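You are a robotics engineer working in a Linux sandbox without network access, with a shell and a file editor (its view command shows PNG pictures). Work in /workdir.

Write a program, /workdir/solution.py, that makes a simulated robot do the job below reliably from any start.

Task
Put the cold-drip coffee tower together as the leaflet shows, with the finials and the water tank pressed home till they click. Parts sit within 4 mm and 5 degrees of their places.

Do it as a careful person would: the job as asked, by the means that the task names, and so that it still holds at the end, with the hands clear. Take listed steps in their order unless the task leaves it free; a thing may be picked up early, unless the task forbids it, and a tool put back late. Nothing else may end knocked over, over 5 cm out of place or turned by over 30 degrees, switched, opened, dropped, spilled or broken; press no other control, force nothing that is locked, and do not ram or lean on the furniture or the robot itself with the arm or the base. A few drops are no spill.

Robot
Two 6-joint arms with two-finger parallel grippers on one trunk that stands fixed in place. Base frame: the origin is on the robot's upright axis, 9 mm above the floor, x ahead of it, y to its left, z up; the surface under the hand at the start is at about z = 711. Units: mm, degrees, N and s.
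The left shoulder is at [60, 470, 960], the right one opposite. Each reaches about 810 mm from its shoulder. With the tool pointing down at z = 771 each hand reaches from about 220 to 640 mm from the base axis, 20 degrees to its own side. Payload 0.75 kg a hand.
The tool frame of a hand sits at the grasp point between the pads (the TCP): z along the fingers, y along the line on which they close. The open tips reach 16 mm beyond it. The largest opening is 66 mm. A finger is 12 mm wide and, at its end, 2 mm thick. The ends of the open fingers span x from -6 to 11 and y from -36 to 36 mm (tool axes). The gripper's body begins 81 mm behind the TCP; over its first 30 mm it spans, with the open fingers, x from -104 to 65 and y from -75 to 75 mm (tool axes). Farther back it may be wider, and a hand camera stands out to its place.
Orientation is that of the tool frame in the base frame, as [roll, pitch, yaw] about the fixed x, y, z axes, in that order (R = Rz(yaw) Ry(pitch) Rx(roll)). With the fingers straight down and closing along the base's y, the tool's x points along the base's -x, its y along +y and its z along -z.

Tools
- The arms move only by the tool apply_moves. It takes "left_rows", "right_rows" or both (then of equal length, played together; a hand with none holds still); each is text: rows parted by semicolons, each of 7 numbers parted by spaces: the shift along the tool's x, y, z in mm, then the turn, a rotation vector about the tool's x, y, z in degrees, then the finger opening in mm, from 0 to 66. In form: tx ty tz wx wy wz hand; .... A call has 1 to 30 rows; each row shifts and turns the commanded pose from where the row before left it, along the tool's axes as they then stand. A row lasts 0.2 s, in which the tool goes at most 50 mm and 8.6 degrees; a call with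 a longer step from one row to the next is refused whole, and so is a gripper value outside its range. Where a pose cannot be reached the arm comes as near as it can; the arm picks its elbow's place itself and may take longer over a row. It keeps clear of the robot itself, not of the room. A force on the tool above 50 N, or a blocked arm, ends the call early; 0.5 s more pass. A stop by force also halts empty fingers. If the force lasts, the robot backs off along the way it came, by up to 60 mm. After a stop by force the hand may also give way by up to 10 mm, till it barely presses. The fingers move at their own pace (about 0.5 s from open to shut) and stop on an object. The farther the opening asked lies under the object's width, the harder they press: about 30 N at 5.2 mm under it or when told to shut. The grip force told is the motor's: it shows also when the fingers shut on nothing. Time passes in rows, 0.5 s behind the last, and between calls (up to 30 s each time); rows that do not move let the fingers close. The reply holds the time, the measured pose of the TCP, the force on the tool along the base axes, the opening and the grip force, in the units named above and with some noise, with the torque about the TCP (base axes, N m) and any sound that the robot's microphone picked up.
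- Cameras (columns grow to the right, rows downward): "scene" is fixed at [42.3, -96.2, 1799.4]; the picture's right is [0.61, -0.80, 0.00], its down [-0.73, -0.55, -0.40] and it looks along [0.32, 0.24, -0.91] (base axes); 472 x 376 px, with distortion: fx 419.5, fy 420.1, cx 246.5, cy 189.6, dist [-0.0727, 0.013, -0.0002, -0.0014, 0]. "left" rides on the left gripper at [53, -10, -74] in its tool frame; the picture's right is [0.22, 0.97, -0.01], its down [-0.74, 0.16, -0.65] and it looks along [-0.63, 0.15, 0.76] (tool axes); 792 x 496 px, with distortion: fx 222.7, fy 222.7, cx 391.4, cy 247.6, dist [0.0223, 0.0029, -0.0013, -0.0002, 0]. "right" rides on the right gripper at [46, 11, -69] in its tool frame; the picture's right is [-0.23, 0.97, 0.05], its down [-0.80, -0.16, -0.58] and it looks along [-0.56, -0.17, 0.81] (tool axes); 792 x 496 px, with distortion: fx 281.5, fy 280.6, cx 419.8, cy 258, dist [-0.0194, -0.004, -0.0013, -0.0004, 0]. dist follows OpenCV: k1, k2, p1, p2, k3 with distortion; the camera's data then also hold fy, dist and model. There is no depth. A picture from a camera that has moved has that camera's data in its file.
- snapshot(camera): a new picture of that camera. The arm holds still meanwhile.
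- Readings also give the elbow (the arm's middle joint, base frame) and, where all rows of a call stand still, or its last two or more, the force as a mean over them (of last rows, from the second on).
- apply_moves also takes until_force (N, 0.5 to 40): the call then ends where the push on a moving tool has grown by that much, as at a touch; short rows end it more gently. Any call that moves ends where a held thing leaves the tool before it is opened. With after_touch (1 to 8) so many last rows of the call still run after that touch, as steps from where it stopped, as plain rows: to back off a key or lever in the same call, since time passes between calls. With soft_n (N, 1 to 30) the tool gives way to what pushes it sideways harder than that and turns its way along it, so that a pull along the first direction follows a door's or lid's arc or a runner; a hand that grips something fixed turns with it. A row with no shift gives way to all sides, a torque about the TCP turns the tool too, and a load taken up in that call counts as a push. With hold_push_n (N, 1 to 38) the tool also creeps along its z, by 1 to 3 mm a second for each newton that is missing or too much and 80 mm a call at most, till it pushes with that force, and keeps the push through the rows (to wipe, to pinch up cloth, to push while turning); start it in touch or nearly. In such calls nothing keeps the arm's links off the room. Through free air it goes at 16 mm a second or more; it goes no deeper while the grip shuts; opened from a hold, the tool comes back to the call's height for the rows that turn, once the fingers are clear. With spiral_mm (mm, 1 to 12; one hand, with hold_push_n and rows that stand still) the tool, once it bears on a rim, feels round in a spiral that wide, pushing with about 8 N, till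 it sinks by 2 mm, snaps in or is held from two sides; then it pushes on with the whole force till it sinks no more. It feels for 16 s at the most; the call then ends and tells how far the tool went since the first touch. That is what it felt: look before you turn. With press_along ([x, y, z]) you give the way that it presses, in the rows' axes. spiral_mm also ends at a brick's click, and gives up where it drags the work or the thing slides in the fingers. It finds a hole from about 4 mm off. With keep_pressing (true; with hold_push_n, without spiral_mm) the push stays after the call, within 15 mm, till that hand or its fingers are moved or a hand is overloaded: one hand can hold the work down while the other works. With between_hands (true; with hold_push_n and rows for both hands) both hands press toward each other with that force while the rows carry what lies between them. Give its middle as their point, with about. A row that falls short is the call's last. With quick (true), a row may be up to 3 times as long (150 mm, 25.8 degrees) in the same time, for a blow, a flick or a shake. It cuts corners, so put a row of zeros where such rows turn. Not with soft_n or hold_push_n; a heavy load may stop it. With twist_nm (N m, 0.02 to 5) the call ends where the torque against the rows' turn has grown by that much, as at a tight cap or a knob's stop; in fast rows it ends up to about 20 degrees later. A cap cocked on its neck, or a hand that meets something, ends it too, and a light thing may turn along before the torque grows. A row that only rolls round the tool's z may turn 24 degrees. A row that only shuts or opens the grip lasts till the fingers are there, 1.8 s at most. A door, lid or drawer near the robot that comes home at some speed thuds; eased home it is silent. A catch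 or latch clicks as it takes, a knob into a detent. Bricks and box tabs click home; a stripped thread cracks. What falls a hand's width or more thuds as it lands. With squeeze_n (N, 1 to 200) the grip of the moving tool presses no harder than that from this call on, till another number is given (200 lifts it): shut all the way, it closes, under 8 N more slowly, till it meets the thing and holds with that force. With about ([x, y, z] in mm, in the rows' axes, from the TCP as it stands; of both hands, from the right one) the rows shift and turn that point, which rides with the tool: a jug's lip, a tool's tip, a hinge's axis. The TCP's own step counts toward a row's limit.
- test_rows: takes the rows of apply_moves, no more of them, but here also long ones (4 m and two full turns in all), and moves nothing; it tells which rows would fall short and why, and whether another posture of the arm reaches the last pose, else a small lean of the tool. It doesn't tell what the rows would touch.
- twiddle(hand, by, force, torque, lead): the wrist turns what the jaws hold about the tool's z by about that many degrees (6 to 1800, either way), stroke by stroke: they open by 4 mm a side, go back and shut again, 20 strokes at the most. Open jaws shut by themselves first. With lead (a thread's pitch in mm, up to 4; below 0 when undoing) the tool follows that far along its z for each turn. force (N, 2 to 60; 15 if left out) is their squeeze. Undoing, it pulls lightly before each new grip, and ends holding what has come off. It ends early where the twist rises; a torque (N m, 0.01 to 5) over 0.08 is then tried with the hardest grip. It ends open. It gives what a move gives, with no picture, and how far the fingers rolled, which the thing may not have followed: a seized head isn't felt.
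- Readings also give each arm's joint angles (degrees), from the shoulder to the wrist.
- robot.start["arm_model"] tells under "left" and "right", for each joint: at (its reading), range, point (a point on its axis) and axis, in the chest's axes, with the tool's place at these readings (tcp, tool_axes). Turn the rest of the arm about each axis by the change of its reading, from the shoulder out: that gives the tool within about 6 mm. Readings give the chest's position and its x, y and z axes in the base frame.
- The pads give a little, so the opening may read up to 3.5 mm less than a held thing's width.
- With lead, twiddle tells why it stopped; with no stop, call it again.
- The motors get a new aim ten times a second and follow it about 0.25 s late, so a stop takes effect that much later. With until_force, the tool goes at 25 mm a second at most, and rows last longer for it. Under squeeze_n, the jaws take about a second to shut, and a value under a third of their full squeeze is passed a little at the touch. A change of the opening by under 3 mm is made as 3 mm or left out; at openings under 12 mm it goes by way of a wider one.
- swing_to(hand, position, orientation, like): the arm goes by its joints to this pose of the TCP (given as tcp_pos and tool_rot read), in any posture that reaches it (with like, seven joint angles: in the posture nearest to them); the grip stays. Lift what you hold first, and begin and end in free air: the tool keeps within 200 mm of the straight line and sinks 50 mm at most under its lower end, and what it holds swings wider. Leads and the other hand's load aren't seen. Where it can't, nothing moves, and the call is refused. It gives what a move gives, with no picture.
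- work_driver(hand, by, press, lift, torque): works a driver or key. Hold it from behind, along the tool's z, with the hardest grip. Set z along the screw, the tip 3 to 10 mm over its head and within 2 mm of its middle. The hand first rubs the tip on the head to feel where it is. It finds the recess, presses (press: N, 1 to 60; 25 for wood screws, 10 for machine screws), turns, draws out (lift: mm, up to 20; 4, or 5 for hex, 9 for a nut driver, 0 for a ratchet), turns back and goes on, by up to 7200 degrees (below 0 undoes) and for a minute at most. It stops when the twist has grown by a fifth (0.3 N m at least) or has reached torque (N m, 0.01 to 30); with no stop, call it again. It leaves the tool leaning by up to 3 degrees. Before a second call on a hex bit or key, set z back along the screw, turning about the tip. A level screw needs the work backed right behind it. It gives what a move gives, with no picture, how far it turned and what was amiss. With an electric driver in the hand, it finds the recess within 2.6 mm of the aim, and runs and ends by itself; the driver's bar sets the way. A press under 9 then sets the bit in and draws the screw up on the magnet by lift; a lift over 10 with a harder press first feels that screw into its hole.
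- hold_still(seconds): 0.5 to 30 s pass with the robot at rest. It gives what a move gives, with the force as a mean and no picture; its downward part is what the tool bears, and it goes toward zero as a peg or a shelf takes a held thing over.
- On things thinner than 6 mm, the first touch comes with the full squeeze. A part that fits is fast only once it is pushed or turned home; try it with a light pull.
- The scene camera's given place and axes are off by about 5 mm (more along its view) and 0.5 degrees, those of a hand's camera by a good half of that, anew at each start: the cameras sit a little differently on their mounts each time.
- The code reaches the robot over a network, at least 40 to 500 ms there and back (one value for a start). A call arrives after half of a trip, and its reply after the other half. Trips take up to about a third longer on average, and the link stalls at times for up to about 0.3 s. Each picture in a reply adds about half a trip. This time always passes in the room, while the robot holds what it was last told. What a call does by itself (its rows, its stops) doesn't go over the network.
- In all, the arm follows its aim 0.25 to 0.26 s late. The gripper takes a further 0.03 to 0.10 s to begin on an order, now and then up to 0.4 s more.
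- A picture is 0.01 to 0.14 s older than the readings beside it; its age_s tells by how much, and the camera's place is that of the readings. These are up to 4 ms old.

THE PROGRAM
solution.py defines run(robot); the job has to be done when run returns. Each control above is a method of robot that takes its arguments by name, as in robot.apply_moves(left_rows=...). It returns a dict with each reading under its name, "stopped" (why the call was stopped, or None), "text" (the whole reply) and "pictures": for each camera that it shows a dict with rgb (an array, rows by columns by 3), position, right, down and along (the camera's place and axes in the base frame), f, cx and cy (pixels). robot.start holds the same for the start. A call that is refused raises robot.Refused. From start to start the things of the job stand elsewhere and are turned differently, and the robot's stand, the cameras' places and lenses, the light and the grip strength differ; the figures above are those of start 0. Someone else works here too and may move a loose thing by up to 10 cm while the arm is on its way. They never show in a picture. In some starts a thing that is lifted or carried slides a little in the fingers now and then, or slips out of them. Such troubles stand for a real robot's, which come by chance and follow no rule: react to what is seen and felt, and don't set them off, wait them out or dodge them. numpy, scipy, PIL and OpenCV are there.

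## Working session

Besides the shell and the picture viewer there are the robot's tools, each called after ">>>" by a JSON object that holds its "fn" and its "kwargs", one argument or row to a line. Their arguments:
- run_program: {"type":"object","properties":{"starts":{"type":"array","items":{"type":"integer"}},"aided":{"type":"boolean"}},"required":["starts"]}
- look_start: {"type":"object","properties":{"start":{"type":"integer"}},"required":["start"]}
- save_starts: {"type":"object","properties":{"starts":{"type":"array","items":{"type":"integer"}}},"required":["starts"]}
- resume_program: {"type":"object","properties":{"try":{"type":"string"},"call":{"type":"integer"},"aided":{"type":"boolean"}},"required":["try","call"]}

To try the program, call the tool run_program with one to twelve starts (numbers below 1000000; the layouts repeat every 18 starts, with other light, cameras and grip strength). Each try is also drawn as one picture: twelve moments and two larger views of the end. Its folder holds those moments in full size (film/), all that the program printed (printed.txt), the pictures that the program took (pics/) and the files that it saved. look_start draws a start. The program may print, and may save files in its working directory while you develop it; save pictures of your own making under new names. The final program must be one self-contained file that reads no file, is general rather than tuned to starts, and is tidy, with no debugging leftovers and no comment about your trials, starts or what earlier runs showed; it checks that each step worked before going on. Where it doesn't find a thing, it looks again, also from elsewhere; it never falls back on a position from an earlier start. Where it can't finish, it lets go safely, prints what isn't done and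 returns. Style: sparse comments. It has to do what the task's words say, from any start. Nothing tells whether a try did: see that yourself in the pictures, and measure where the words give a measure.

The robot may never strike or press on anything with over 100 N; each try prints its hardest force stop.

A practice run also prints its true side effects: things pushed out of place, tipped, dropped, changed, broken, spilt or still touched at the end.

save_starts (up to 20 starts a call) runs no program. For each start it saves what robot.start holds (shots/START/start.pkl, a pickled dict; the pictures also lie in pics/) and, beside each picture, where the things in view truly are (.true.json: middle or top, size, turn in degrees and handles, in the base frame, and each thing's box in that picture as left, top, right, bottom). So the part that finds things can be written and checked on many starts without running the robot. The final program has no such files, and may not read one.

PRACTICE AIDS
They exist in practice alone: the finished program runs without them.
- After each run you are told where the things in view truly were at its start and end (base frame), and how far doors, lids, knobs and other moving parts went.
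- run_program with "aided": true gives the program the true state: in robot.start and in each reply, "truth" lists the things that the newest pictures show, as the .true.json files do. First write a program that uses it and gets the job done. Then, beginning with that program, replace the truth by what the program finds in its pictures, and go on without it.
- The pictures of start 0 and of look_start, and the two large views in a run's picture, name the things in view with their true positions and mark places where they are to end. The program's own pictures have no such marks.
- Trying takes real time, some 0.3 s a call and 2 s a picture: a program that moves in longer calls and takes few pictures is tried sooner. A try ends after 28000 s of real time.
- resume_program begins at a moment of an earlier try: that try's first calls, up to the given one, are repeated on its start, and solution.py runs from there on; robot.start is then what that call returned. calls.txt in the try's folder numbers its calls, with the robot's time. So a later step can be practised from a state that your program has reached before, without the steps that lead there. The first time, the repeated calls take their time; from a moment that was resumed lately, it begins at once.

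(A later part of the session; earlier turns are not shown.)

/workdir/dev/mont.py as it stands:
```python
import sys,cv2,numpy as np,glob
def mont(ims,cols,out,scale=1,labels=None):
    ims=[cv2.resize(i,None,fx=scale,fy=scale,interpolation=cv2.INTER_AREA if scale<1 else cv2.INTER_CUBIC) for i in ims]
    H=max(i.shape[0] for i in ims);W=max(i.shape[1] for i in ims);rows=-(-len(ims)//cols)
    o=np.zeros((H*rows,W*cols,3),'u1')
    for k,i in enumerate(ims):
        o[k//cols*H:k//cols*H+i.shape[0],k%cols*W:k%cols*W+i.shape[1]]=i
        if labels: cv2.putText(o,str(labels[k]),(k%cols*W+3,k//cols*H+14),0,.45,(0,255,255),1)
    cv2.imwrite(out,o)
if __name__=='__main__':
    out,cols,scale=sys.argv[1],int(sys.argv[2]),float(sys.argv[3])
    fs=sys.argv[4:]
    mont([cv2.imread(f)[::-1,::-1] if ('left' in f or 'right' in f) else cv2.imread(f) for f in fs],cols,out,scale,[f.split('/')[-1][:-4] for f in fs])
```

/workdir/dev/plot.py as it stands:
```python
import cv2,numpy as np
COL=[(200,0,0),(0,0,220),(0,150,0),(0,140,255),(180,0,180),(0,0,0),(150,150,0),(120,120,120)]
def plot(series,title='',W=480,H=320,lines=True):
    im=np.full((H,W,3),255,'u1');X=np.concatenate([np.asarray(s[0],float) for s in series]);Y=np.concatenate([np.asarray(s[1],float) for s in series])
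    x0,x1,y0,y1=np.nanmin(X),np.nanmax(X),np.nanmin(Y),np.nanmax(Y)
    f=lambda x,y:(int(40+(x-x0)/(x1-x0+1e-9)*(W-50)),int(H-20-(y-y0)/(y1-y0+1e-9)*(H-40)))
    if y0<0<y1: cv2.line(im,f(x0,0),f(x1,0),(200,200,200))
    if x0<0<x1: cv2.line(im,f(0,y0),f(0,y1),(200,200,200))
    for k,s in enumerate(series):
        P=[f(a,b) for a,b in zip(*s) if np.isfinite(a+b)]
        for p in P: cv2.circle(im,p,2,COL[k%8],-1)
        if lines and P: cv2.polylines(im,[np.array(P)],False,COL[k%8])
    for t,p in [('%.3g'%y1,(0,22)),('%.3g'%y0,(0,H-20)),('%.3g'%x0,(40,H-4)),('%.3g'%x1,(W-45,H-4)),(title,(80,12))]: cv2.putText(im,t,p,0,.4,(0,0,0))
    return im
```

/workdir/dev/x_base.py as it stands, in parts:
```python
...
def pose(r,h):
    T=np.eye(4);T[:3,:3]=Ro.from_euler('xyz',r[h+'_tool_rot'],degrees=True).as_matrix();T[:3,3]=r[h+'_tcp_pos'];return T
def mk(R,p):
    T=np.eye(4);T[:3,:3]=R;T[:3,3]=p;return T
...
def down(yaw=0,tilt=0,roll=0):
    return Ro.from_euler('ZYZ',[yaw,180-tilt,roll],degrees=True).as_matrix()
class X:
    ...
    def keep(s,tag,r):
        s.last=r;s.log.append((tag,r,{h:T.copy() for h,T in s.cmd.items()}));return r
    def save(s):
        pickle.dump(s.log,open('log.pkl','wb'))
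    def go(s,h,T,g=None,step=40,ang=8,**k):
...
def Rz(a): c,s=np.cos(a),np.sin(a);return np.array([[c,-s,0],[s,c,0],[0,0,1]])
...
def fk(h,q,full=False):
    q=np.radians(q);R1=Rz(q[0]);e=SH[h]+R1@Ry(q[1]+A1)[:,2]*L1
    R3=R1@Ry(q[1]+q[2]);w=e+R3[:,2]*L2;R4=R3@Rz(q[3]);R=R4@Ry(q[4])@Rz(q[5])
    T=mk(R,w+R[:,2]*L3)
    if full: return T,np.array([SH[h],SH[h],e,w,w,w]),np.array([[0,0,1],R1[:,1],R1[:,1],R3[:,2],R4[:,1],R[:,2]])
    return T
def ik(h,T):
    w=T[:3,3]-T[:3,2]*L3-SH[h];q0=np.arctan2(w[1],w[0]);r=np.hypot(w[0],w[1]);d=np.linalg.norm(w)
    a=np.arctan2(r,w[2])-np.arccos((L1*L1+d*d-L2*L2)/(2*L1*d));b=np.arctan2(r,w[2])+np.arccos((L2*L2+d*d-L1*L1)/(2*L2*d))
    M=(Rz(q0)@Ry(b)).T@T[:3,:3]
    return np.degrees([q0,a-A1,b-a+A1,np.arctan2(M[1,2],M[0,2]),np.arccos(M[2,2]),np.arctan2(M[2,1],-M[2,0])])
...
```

View /workdir/v/a.png

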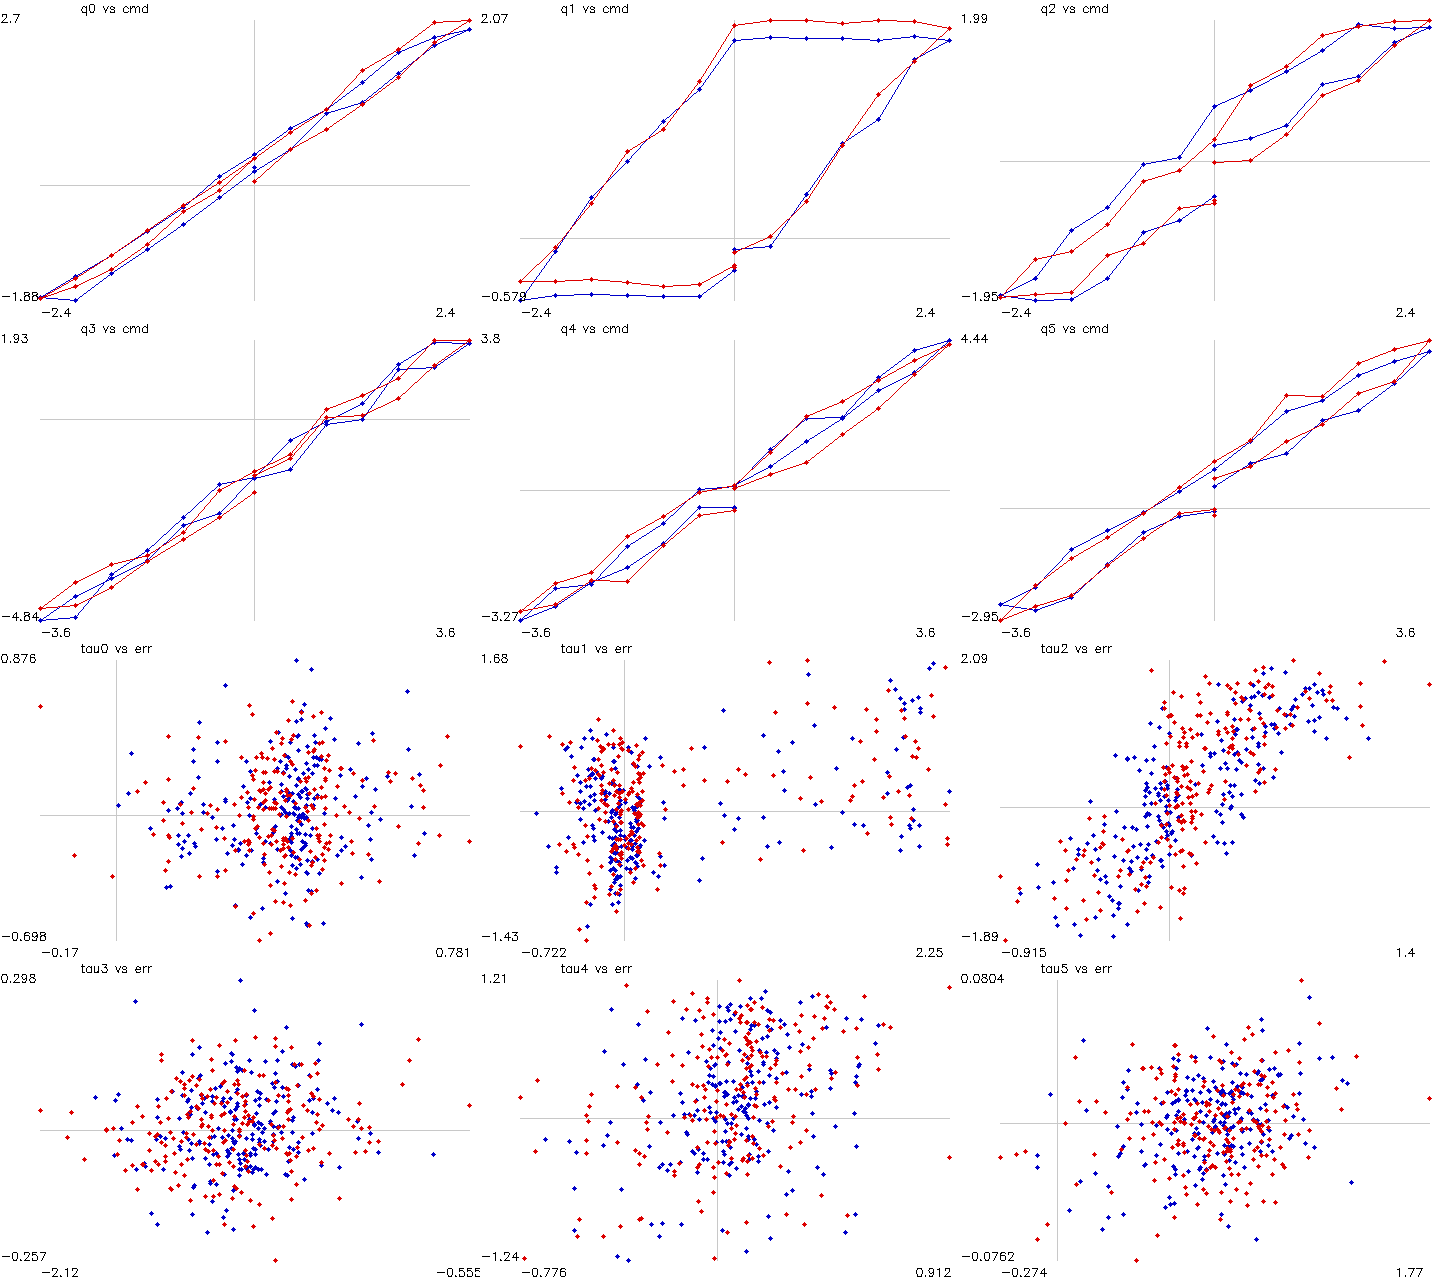

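```bash
cd /workdir; cat >> dev/x_base.py <<'E'
def jq(r,h):
    q=np.delete(r[h+'_joint angles'],2)
    return q*[-1,1,1,-1,1,-1] if h=='left' else q
def swing(x,h,T):
    t=time.time();q=ik(h,T);q=q*[-1,1,1,-1,1,-1] if h=='left' else q
    x.cmd[h]=T.copy()
    r=x.keep('swing',x.r.swing_to(hand=h,position=T[:3,3].tolist(),orientation=Ro.from_matrix(T[:3,:3]).as_euler('xyz',degrees=True).tolist(),like=np.insert(q,2,0).tolist()))
    r['real']=time.time()-t
    return r
E
python3 - <<'E'
import sys;sys.path.insert(0,'/workdir/dev')
from x_base import *
L=pickle.load(open(f'/workdir/runs/005_start32/log.pkl','rb'));h='right'
print('left pos std',np.std([r['left_tcp_pos'] for t,r,c in L[10:]],0),np.std([ik('left',pose(r,'left')) for t,r,c in L[10:]],0),np.std([jq(r,'left') for t,r,c in L[10:]],0),np.std([r['left_force'] for t,r,c in L[10:]],0))
for t,r,c in L[4:16]+L[104:118]: print(t,ik(h,c[h]),jq(r,h),r['right_tcp_pos'],r['right_force'],r['time_s'])
E
cat dev/x_base.py > solution.py; cat >> solution.py <<'E'
def run(robot):
    x=X(robot)
    import builtins,io,contextlib
    try:
      t=time.time()
      with contextlib.redirect_stdout(io.StringIO()):
        swing(x,'left',mk(down(0),[300,550,1050]))
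        h='right'
        rng=np.random.default_rng(0)
        for T in [mk(down(55,30),[380,-50,1000]),mk(down(30,10),[330,-300,860]),mk(down(55,50),[450,60,900])]:
            swing(x,h,T);x.keep('still',robot.hold_still(seconds=1))
            q=ik(h,x.cmd[h])
            for i in range(4):
                swing(x,h,fk(h,q+rng.normal(size=6)*1))
            x.go(h,fk(h,q))
            for d in [.3]*14+[-.3]*14+[.05]*40:
                q+=d;x.go(h,fk(h,q));x.keep('still',robot.hold_still(seconds=.5))
            for i in range(12):
                x.go(h,fk(h,q+rng.normal(size=6)*2));x.keep('still',robot.hold_still(seconds=.5))
            x.keep('still',robot.hold_still(seconds=10))
      print(time.time()-t)
    finally:
        x.save()
E
```

```text
left pos std [0.   0.04 0.13] [0.01 0.02 0.02 0.01 0.03 0.01] [0.   0.   0.03 0.   0.05 0.  ] [0.5  0.53 0.52]
go [52.16 14.81 87.07  1.91 48.17 -3.73] [52.2 14.2 88.3  0.7 48.3 -3.1] [378.4, -56.6, 997.0] [-3.0, -3.3, -1.5] 7.2
go [52.56 14.81 87.07  1.91 48.17 -3.73] [52.8 14.5 87.9  0.3 48.3 -2.9] [376.2, -52.6, 996.9] [-3.5, -3.3, -0.6] 7.9
go [52.96 14.81 87.07  1.91 48.17 -3.73] [53.  14.6 87.7  0.7 48.3 -2.9] [373.9, -49.9, 997.4] [-2.6, -3.5, -1.2] 8.7
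go [53.36 14.81 87.07  1.91 48.17 -3.73] [53.5 14.7 87.5  0.8 48.3 -3.2] [370.9, -46.8, 998.1] [-3.3, -3.8, -1.1] 9.5
go [53.76 14.81 87.07  1.91 48.17 -3.73] [53.9 14.7 87.4  0.7 48.4 -3.2] [368.0, -44.2, 998.0] [-3.2, -4.4, -2.0] 10.3
go [54.16 14.81 87.07  1.91 48.17 -3.73] [54.5 14.7 87.4  0.6 48.4 -3.1] [364.1, -41.3, 998.1] [-2.4, -4.0, -0.9] 11.0
go [54.56 14.81 87.07  1.91 48.17 -3.73] [54.9 14.7 87.4  0.4 48.4 -2.9] [361.8, -39.7, 998.0] [-0.8, -2.9, -1.3] 11.8
go [54.16 14.81 87.07  1.91 48.17 -3.73] [54.8 14.7 87.4  0.4 48.4 -2.9] [362.1, -39.9, 998.0] [-1.7, -1.6, -0.5] 12.6
go [53.76 14.81 87.07  1.91 48.17 -3.73] [54.4 14.7 87.4  0.4 48.4 -3. ] [365.1, -42.2, 997.9] [-2.1, -2.2, -1.5] 13.3
go [53.36 14.81 87.07  1.91 48.17 -3.73] [54.  14.7 87.4  0.3 48.4 -3. ] [367.9, -44.2, 997.9] [-1.8, -2.0, -1.1] 14.1
go [52.96 14.81 87.07  1.91 48.17 -3.73] [53.4 14.7 87.4  0.7 48.4 -3.1] [371.7, -47.0, 997.8] [-1.4, -0.8, 0.3] 14.9
go [52.56 14.81 87.07  1.91 48.17 -3.73] [53.  14.7 87.4  0.8 48.4 -3.2] [374.7, -49.0, 998.0] [-2.5, -2.3, -1.7] 15.6
still [52.16 14.81 87.07  1.91 48.17 -3.73] [52.5 14.9 87.   0.1 48.3 -3. ] [381.3, -51.2, 1000.1] [-0.1, 0.5, 1.2] 95.8
go [52.16 14.81 87.07  1.91 48.77 -3.73] [52.5 14.9 87.   0.5 48.7 -3. ] [379.5, -52.1, 998.4] [-2.5, -3.7, -0.9] 96.5
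go [52.16 14.81 87.07  1.91 49.37 -3.73] [52.5 14.9 87.   0.2 49.  -2.9] [379.6, -52.9, 997.8] [-0.9, -1.0, -0.6] 97.3
go [52.16 14.81 87.07  1.91 49.97 -3.73] [52.5 14.9 87.   0.3 49.7 -2.9] [377.9, -54.3, 996.6] [-1.9, -1.4, 0.5] 98.1
go [52.16 14.81 87.07  1.91 50.57 -3.73] [52.5 14.9 87.   0.7 50.3 -3. ] [376.0, -55.0, 995.8] [-0.8, -1.5, -0.7] 98.9
go [52.16 14.81 87.07  1.91 51.17 -3.73] [52.5 15.  87.   0.5 51.2 -3. ] [374.7, -57.7, 994.2] [-1.2, -3.2, -0.4] 99.7
go [52.16 14.81 87.07  1.91 51.77 -3.73] [52.5 15.  87.   0.5 52.  -3. ] [372.9, -59.8, 992.9] [-3.1, -4.0, -0.9] 100.5
go [52.16 14.81 87.07  1.91 51.17 -3.73] [52.5 15.  87.   0.6 51.5 -3. ] [374.0, -57.9, 993.8] [-0.4, -0.8, 0.2] 101.2
go [52.16 14.81 87.07  1.91 50.57 -3.73] [52.5 15.  87.   0.4 51.1 -3. ] [375.0, -57.7, 994.2] [-2.0, -2.9, -0.4] 102.2
go [52.16 14.81 87.07  1.91 49.97 -3.73] [52.5 15.  87.   0.5 50.5 -3. ] [376.0, -55.6, 995.4] [-0.8, -1.6, -0.1] 103.0
go [52.16 14.81 87.07  1.91 49.37 -3.73] [52.5 15.  87.   0.3 50.  -3. ] [377.2, -54.9, 996.2] [-2.1, -2.4, -1.4] 103.7
go [52.16 14.81 87.07  1.91 48.77 -3.73] [52.5 15.  87.   0.4 49.2 -3. ] [378.7, -52.8, 997.6] [-0.6, -0.7, 0.9] 104.5
go [52.16 14.81 87.07  1.91 48.17 -3.73] [52.5 15.  87.   0.5 48.4 -3. ] [379.8, -50.7, 998.9] [-0.3, 0.9, 1.5] 105.3
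go [52.16 14.81 87.07  1.91 47.57 -3.73] [52.5 15.  87.   0.2 48.1 -2.9] [380.8, -50.4, 999.3] [-0.7, -1.7, 1.3] 106.0
```

>>> {"fn": "run_program", "kwargs": {
  "starts": [14,3],
  "aided": true
}}

```text
start 14: the program ran to its end; ended at 549 s after 505 calls; force stops 0; side effects: none; picture: runs/006_start14/film.png
truly, at the start (base frame, mm): tower base middle [338.0, -3.0, 727.0], turned -94.0 degrees; cork coaster middle [255.0, -364.0, 720.0], turned -103.0 degrees; coffee beaker middle [209.0, 366.0, 751.0], turned -159.0 degrees; long tower post middle [442.0, 290.0, 801.0], turned -83.0 degrees; short tower post middle [361.0, 186.0, 781.0], turned -80.0 degrees; long tower post middle [449.0, 237.0, 801.0], turned -83.0 degrees; short tower post middle [368.0, 236.0, 781.0], turned -87.0 degrees; long tower post middle [456.0, 183.0, 801.0], turned -83.0 degrees; short tower post middle [353.0, 279.0, 781.0], turned -83.0 degrees; filter shelf middle [430.0, -167.0, 719.0], turned -93.0 degrees; valve shelf middle [248.0, -169.0, 719.0], turned -83.0 degrees; grounds cup middle [232.0, 278.0, 748.0], turned 166.0 degrees; steel sieve middle [529.0, 355.0, 736.0], turned 125.0 degrees; drip spreader middle [588.0, -181.0, 723.0], turned 172.0 degrees; drip valve middle [255.0, 164.0, 739.0], turned -55.0 degrees; tank lid middle [585.0, -331.0, 728.0], turned 156.0 degrees
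truly, at the end (base frame, mm): tower base middle [338.0, -3.0, 727.0], turned -94.0 degrees; cork coaster middle [255.0, -364.0, 720.0], turned -103.0 degrees; coffee beaker middle [209.0, 366.0, 751.0], turned -159.0 degrees; long tower post middle [442.0, 290.0, 801.0], turned -83.0 degrees; short tower post middle [361.0, 186.0, 781.0], turned -80.0 degrees; long tower post middle [449.0, 237.0, 801.0], turned -83.0 degrees; short tower post middle [368.0, 236.0, 781.0], turned -87.0 degrees; long tower post middle [456.0, 183.0, 801.0], turned -83.0 degrees; short tower post middle [353.0, 279.0, 781.0], turned -83.0 degrees; filter shelf middle [430.0, -167.0, 719.0], turned -93.0 degrees; valve shelf middle [248.0, -169.0, 719.0], turned -83.0 degrees; grounds cup middle [232.0, 278.0, 748.0], turned 166.0 degrees; steel sieve middle [529.0, 355.0, 736.0], turned 125.0 degrees; drip spreader middle [588.0, -181.0, 723.0], turned 172.0 degrees; drip valve middle [255.0, 164.0, 739.0], turned -55.0 degrees; tank lid middle [585.0, -331.0, 728.0], turned 156.0 degrees
340.7342746257782

start 3: the program ran to its end; ended at 508 s after 505 calls; force stops 0; side effects: none; picture: runs/006_start3/film.png
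truly, at the start (base frame, mm): tower base middle [347.0, 1.0, 723.0], turned -151.0 degrees; cork coaster middle [360.0, -335.0, 716.0], turned 19.0 degrees; coffee beaker middle [273.0, 275.0, 747.0], turned -26.0 degrees; long tower post middle [502.0, 263.0, 797.0], turned -95.0 degrees; short tower post middle [403.0, 165.0, 777.0], turned -95.0 degrees; long tower post middle [497.0, 210.0, 797.0], turned -95.0 degrees; short tower post middle [398.0, 228.0, 777.0], turned -105.0 degrees; long tower post middle [493.0, 157.0, 797.0], turned -95.0 degrees; short tower post middle [422.0, 258.0, 777.0], turned -98.0 degrees; filter shelf middle [228.0, -188.0, 715.0], turned -87.0 degrees; valve shelf middle [403.0, -213.0, 715.0], turned -109.0 degrees; grounds cup middle [556.0, 129.0, 744.0], turned 151.0 degrees; steel sieve middle [284.0, 377.0, 732.0], turned -37.0 degrees; drip spreader middle [209.0, -396.0, 719.0], turned 21.0 degrees; drip valve middle [508.0, 425.0, 727.0], turned 172.0 degrees; tank lid middle [455.0, -316.0, 725.0], turned 56.0 degrees
truly, at the end (base frame, mm): tower base middle [347.0, 1.0, 723.0], turned -151.0 degrees; cork coaster middle [360.0, -335.0, 716.0], turned 19.0 degrees; coffee beaker middle [273.0, 275.0, 747.0], turned -26.0 degrees; long tower post middle [502.0, 263.0, 797.0], turned -95.0 degrees; short tower post middle [403.0, 165.0, 777.0], turned -95.0 degrees; long tower post middle [497.0, 210.0, 797.0], turned -95.0 degrees; short tower post middle [398.0, 228.0, 777.0], turned -105.0 degrees; long tower post middle [493.0, 157.0, 797.0], turned -95.0 degrees; short tower post middle [422.0, 258.0, 777.0], turned -98.0 degrees; filter shelf middle [228.0, -188.0, 715.0], turned -87.0 degrees; valve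 shelf middle [403.0, -213.0, 715.0], turned -109.0 degrees; grounds cup middle [556.0, 129.0, 744.0], turned 151.0 degrees; steel sieve middle [284.0, 377.0, 732.0], turned -37.0 degrees; drip spreader middle [209.0, -396.0, 719.0], turned 21.0 degrees; drip valve middle [508.0, 425.0, 727.0], turned 172.0 degrees; tank lid middle [455.0, -316.0, 725.0], turned 56.0 degrees
317.617751121521
```

```bash
cd /workdir; python3 - <<'E'
import sys;sys.path.insert(0,'/workdir/dev')
from x_base import *
from plot import plot
from mont import mont
S=[[] for j in range(6)]
for st in (14,3):
  L=pickle.load(open(f'/workdir/runs/006_start{st}/log.pkl','rb'));h='right'
  Q=np.array([jq(r,h) for t,r,c in L]);C=np.array([ik(h,c[h]) for t,r,c in L])
  if st==14:
    for i in range(2,10): print(L[i][0],(C[i]-C[i-1]),(Q-C)[i],L[i][1]['time_s'],L[i][1].get('real'))
    print(L[2][1]['text'][-300:])
  for j in range(6): S[j].append((np.arange(2,len(L)),(Q-C)[2:,j]))
mont([plot(s,f'err q{j}',W=1900,H=210) for j,s in enumerate(S)],1,'/workdir/v/a.png')
E
```

```text
swing [ 52.04  -6.05  -3.82   1.9  -20.98  -3.85] [-0.16  2.39  0.93 -0.11  0.33  0.23] 3.5 1.1502015590667725
still [0. 0. 0. 0. 0. 0.] [-0.06  2.39  0.93 -0.11  0.23  0.23] 5.2 None
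swing [ 0.13 -0.13  0.64  0.1  -0.54  0.36] [-0.08  2.42  0.29 -0.11  0.37 -0.13] 6.1 0.633397102355957
swing [ 1.18  1.08 -1.34 -1.37 -0.09 -0.32] [-0.06  1.34  0.73 -0.14  0.36  0.19] 7.0 0.5204405784606934
swing [-3.63 -1.17 -0.54  0.53  0.08 -0.36] [ 0.27  2.51  0.78 -0.17  0.18 -0.05] 7.9 0.5065505504608154
swing [ 2.74  1.26  1.12  2.1  -0.12  0.67] [-0.07  1.25 -0.04 -0.37  0.1  -0.12] 8.8 0.5179522037506104
go [-0.41 -1.04  0.13 -1.37  0.67 -0.35] [ 0.14  2.29 -0.07  0.29 -0.07  0.13] 9.6 None
go [0.3 0.3 0.3 0.3 0.3 0.3] [-0.16  1.99  0.03 -0.21 -0.27 -0.17] 10.5 None
force: [-0.6, 0.4, -1.4]
right_torque: [-0.09, 0.05, 0.01]
right_grip_width: 66.1
right_grip_force: 0.0
right_joint angles: [52.0, 17.2, 0.0, 88.0, 1.8, 48.5, -3.5]
right_elbow: [150.1, -355.1, 1229.0]
chest position: [-0.0, 0.0, 959.9]
chest axes: [[1.0, 0.0, 0.0], [0.0, 1.0, 0.0], [0.0, 0.0, 1.0]]
```

View /workdir/v/a.png

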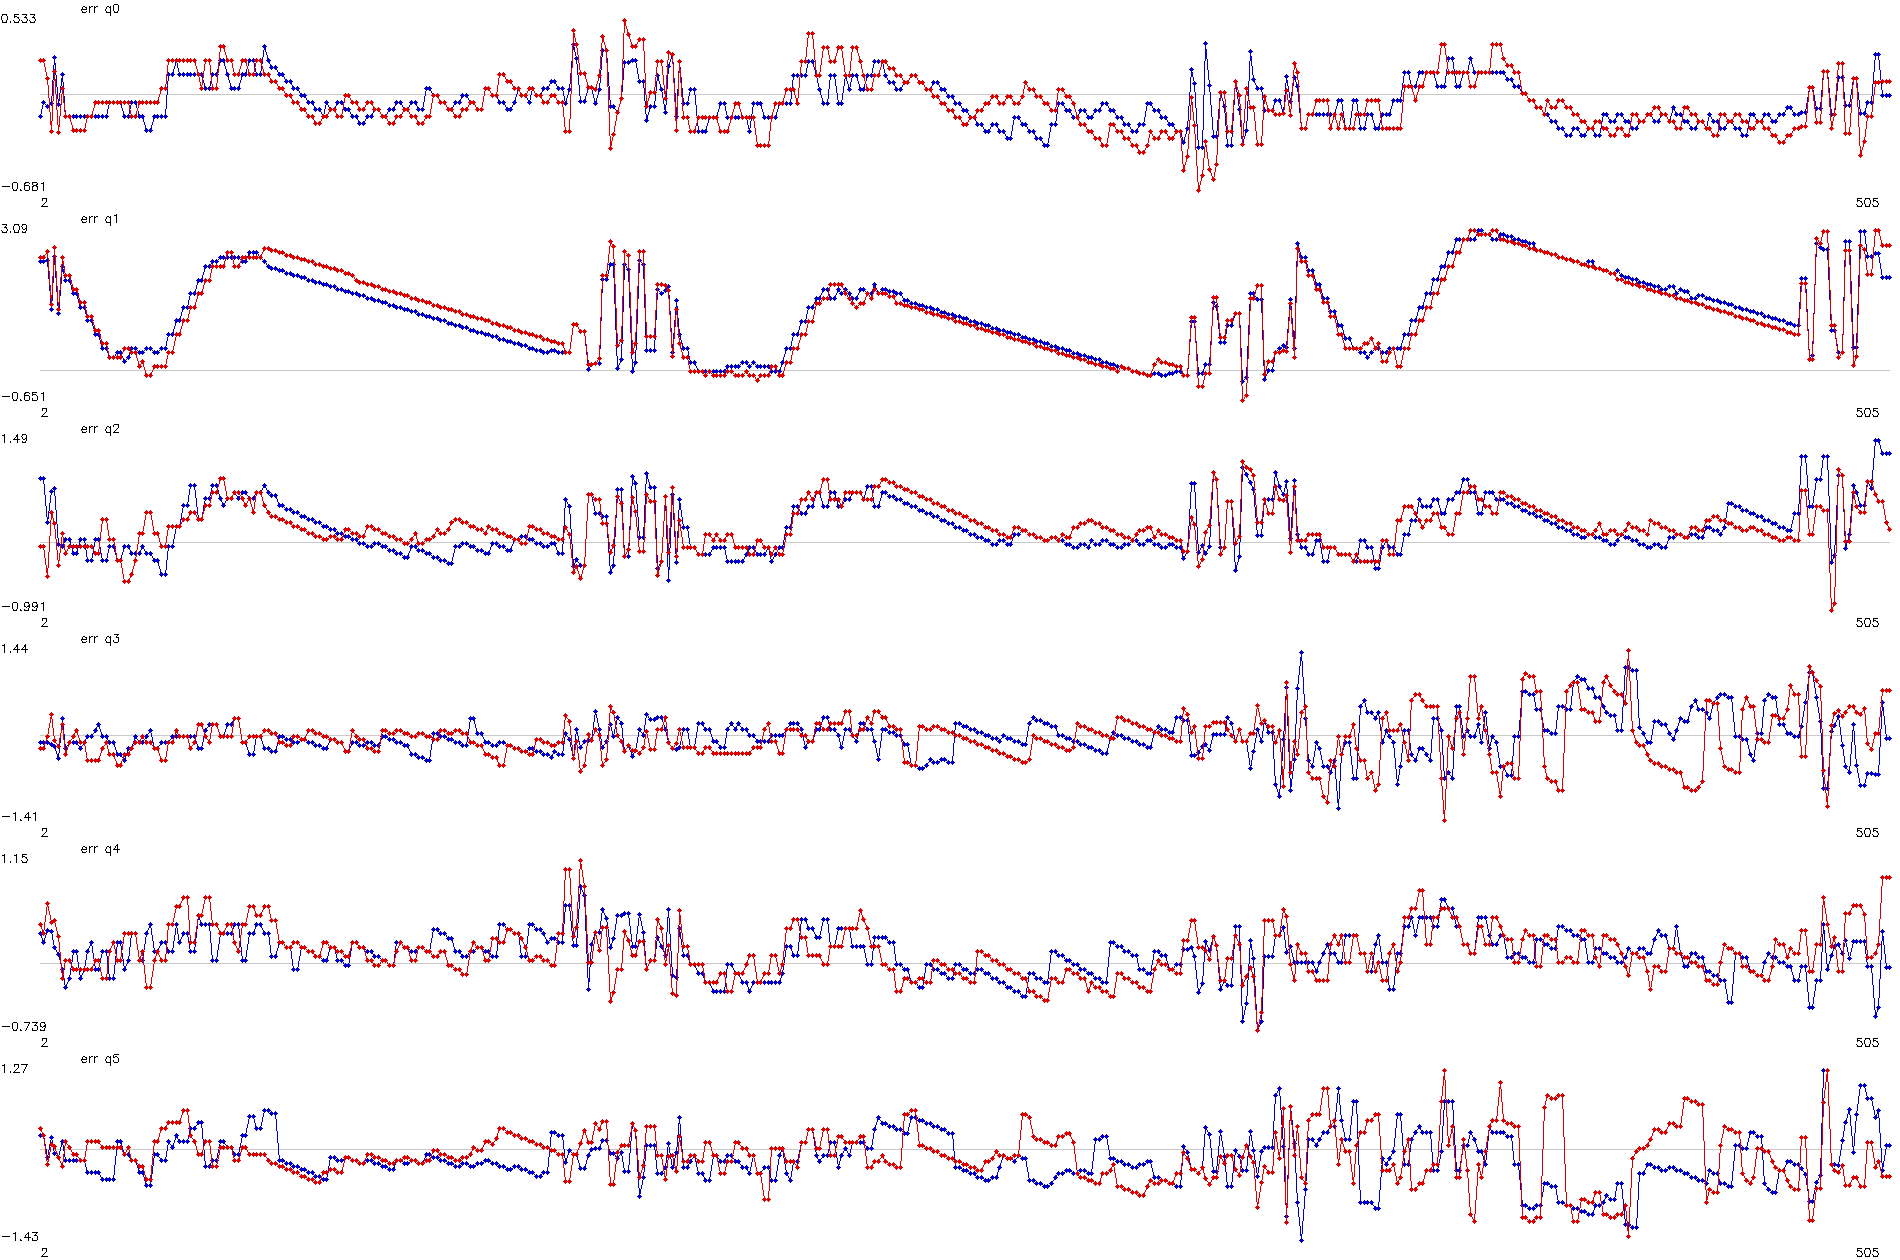

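```bash
cd /workdir; python3 - <<'E'
import sys;sys.path.insert(0,'/workdir/dev')
from x_base import *
from plot import plot
from mont import mont
S=[[] for j in range(6)]
for st in (14,3):
  L=pickle.load(open(f'/workdir/runs/006_start{st}/log.pkl','rb'));h='right'
  E=[]
  for t,r,c in L:
    M=pose(r,h);C=c[h];qc=ik(h,C);qc[1]=ik(h,M)[1];C=fk(h,qc);R=Rz(np.radians(qc[0])).T
    E.append(np.r_[R@(M[:3,3]-C[:3,3]),R@Ro.from_matrix(M[:3,:3]@C[:3,:3].T).as_rotvec(degrees=True)])
  E=np.array(E)
  for j in range(6): S[j].append((np.arange(2,len(L)),E[2:,j]))
mont([plot(s,['radial','tang','z','rr','rt','rz'][j],W=1900,H=210) for j,s in enumerate(S)],1,'/workdir/v/a.png')
E
```

```text
(no output)
```

View /workdir/v/a.png

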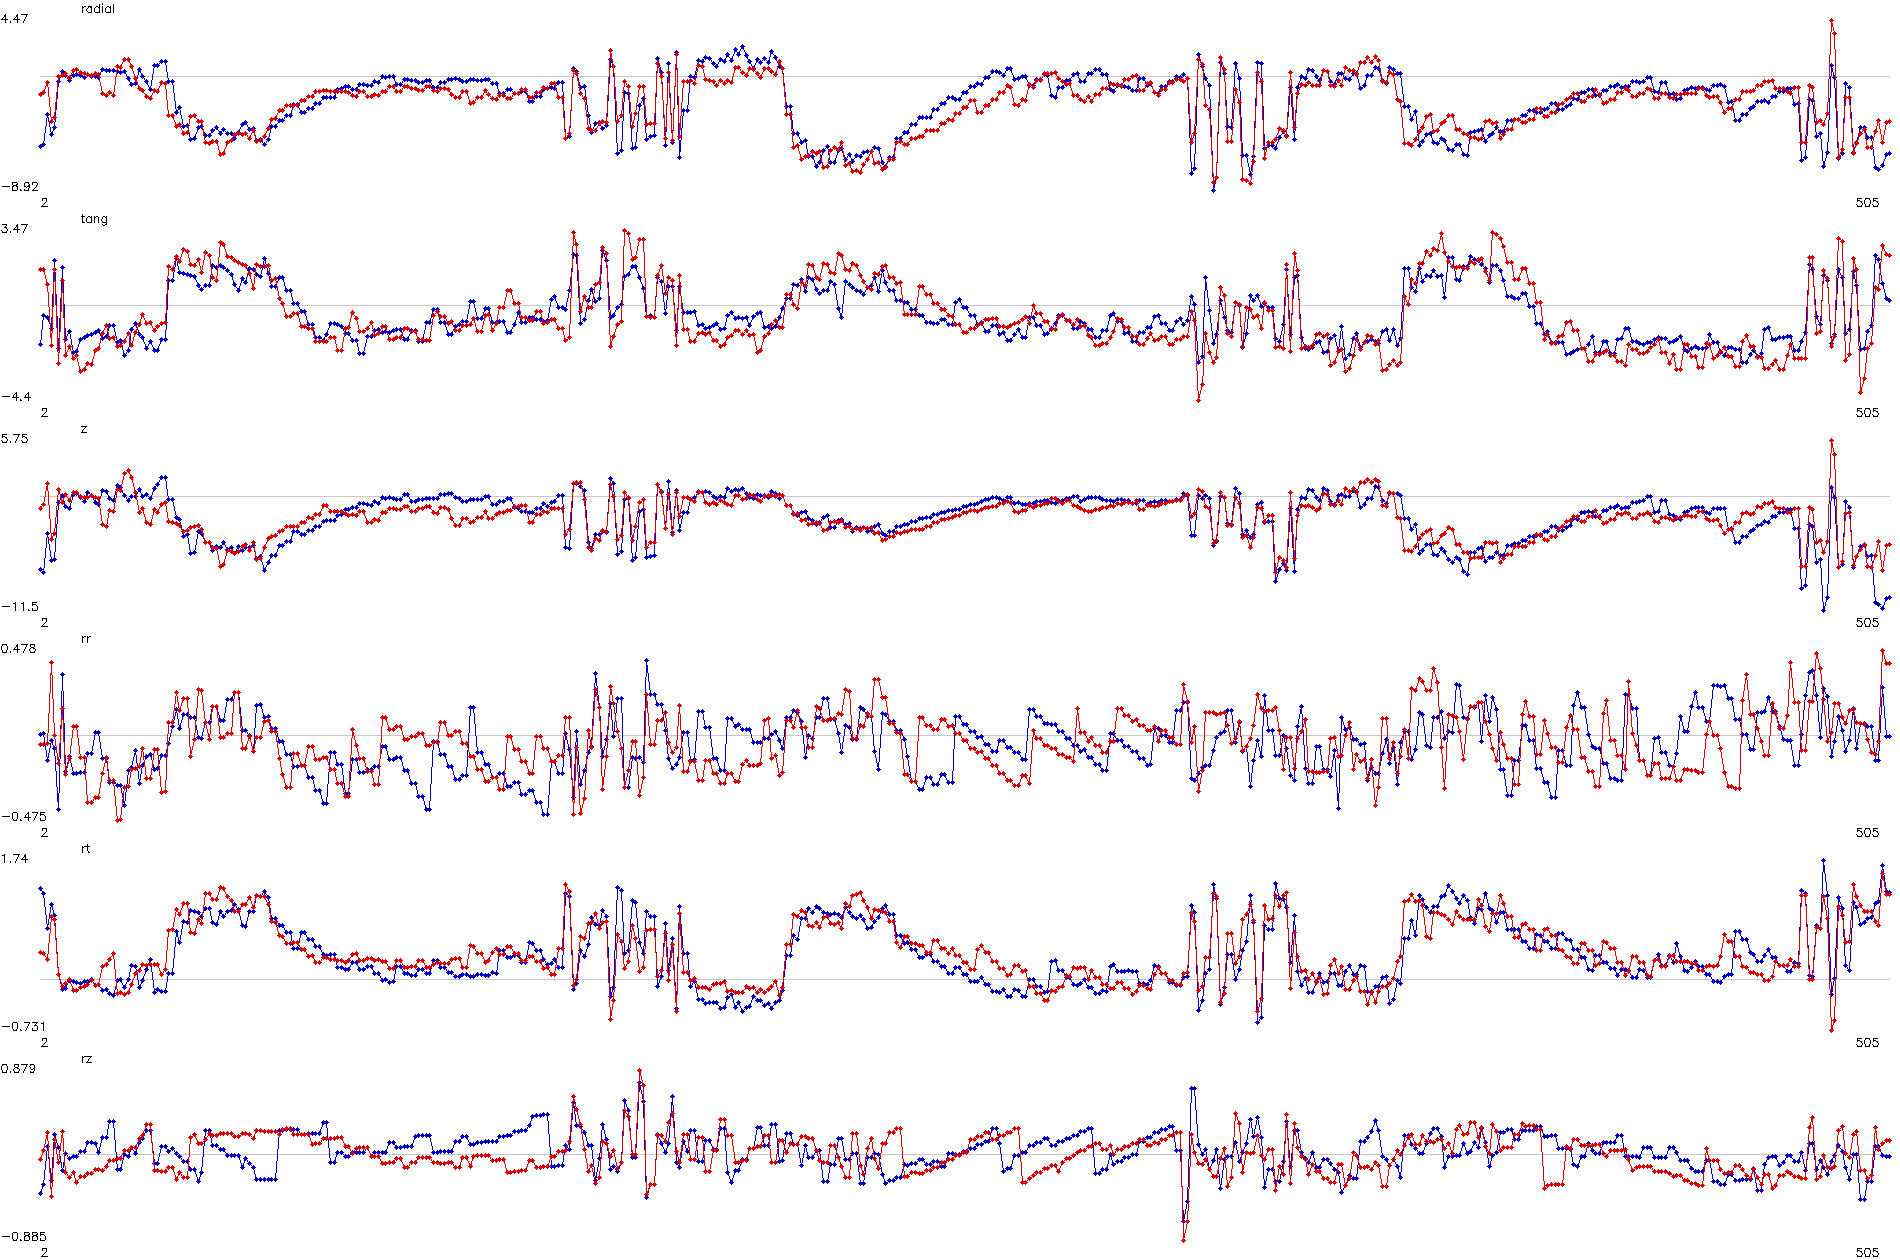

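```bash
cd /workdir; cat >> dev/x_base.py <<'E'
def KM(c): return np.array([[c['f'],0,c['cx']],[0,c['fy'],c['cy']],[0,0,1]])
def ray(c,u,v):
    x,y=cv2.undistortPoints(np.array([[[u,v]]],float),KM(c),c['dist'])[0,0];return x*c['right']+y*c['down']+c['along']
def onz(c,u,v,z,ax=2):
    r=ray(c,u,v);return c['position']+r*(z-c['position'][ax])/r[ax]
def shot(s): return pickle.load(open(f'/workdir/shots/{s}/start.pkl','rb'))
E
python3 - <<'E'
import sys;sys.path.insert(0,'/workdir/dev')
from x_base import *
from mont import mont
k=1.398
for z in (800,833,860):
  print(z,onz(shot(14)['pictures']['scene'],41.5,281.8,z),onz(shot(17)['pictures']['scene'],186.7,331.2,z),onz(shot(4)['pictures']['scene'],(981-660)/k,(997-526)/k,z),onz(shot(6)['pictures']['scene'],300/k,357/k,z),onz(shot(3)['pictures']['scene'],300/k,(857-526)/k,z))
print(onz(shot(17)['pictures']['scene'],186.7,351,170,0))
# leaflet: bottom-left,bottom-right,top-left,top-right
for s,z,P in [(14,714,[(908-660,207),(1078-660,165),(877-660,84),(1074-660,40)]),(6,719,[(219,156),(402,158),(203,32),(418,35)]),(3,710,[(213,681-526),None,(194,547-526),(403,545-526)]),(17,711,[(1028-660,751-526),(1136-660,841-526),(1096-660,627-526),(1236-660,669-526)]),(7,715,[(843-660,318),None,(751-660,151),(890-660,103)]),(9,711,[(380,744-526),(469,829-526),(440,642-526),(561,701-526)]),(0,711,[(321,129),(473,235),(364,3),(551,110)]),(16,718,[(208,700-526),(407,717-526),(194,556-526),(431,576-526)])]:
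    c=shot(s)['pictures']['scene'];print(s,[onz(c,p[0]/k,p[1]/k,z+dz).round() for p,dz in zip(P,[0,0,240,240]) if p])
mont([cv2.imread(f'/workdir/shots/{s}/pics/000_{h}.png')[::-1,::-1] for s,h in [(7,'left'),(10,'right'),(9,'right'),(3,'left')]],2,'/workdir/v/a.png',1.2)
E
```

```text
800 [184.34 561.82 800.  ] [ 168.61 -595.89  800.  ] [182.13 573.56 800.  ] [170.2   53.83 800.  ] [191.42  89.87 800.  ]
833 [179.16 546.03 833.  ] [ 161.21 -628.48  833.  ] [172.39 590.4  833.  ] [169.33  52.53 833.  ] [182.71  89.4  833.  ]
860 [174.92 533.1  860.  ] [ 155.15 -655.15  860.  ] [164.42 604.18 860.  ] [168.61  51.47 860.  ] [175.58  89.02 860.  ]
[ 170.   -582.14  752.52]
14 [array([595., 175., 714.]), array([ 668., -243.,  714.]), array([763., 200., 954.]), array([ 839., -224.,  954.])]
6 [array([619., 290., 719.]), array([ 650., -139.,  719.]), array([783., 300., 959.]), array([ 812., -128.,  959.])]
3 [array([667., 240., 710.]), array([845., 223., 950.]), array([ 783., -211.,  950.])]
17 [array([588.,  80., 711.]), array([ 582., -328.,  711.]), array([797., 178., 951.]), array([ 796., -258.,  951.])]
7 [array([635., 222., 715.]), array([852., 173., 955.]), array([ 909., -303.,  955.])]
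9 [array([617., 268., 711.]), array([ 685., -135.,  711.]), array([801., 373., 951.]), array([864., -78., 951.])]
0 [array([661., 442., 711.]), array([642.,  23., 711.]), array([822., 447., 951.]), array([814.,  18., 951.])]
16 [array([628., 280., 718.]), array([ 596., -135.,  718.]), array([799., 273., 958.]), array([ 761., -152.,  958.])]
```

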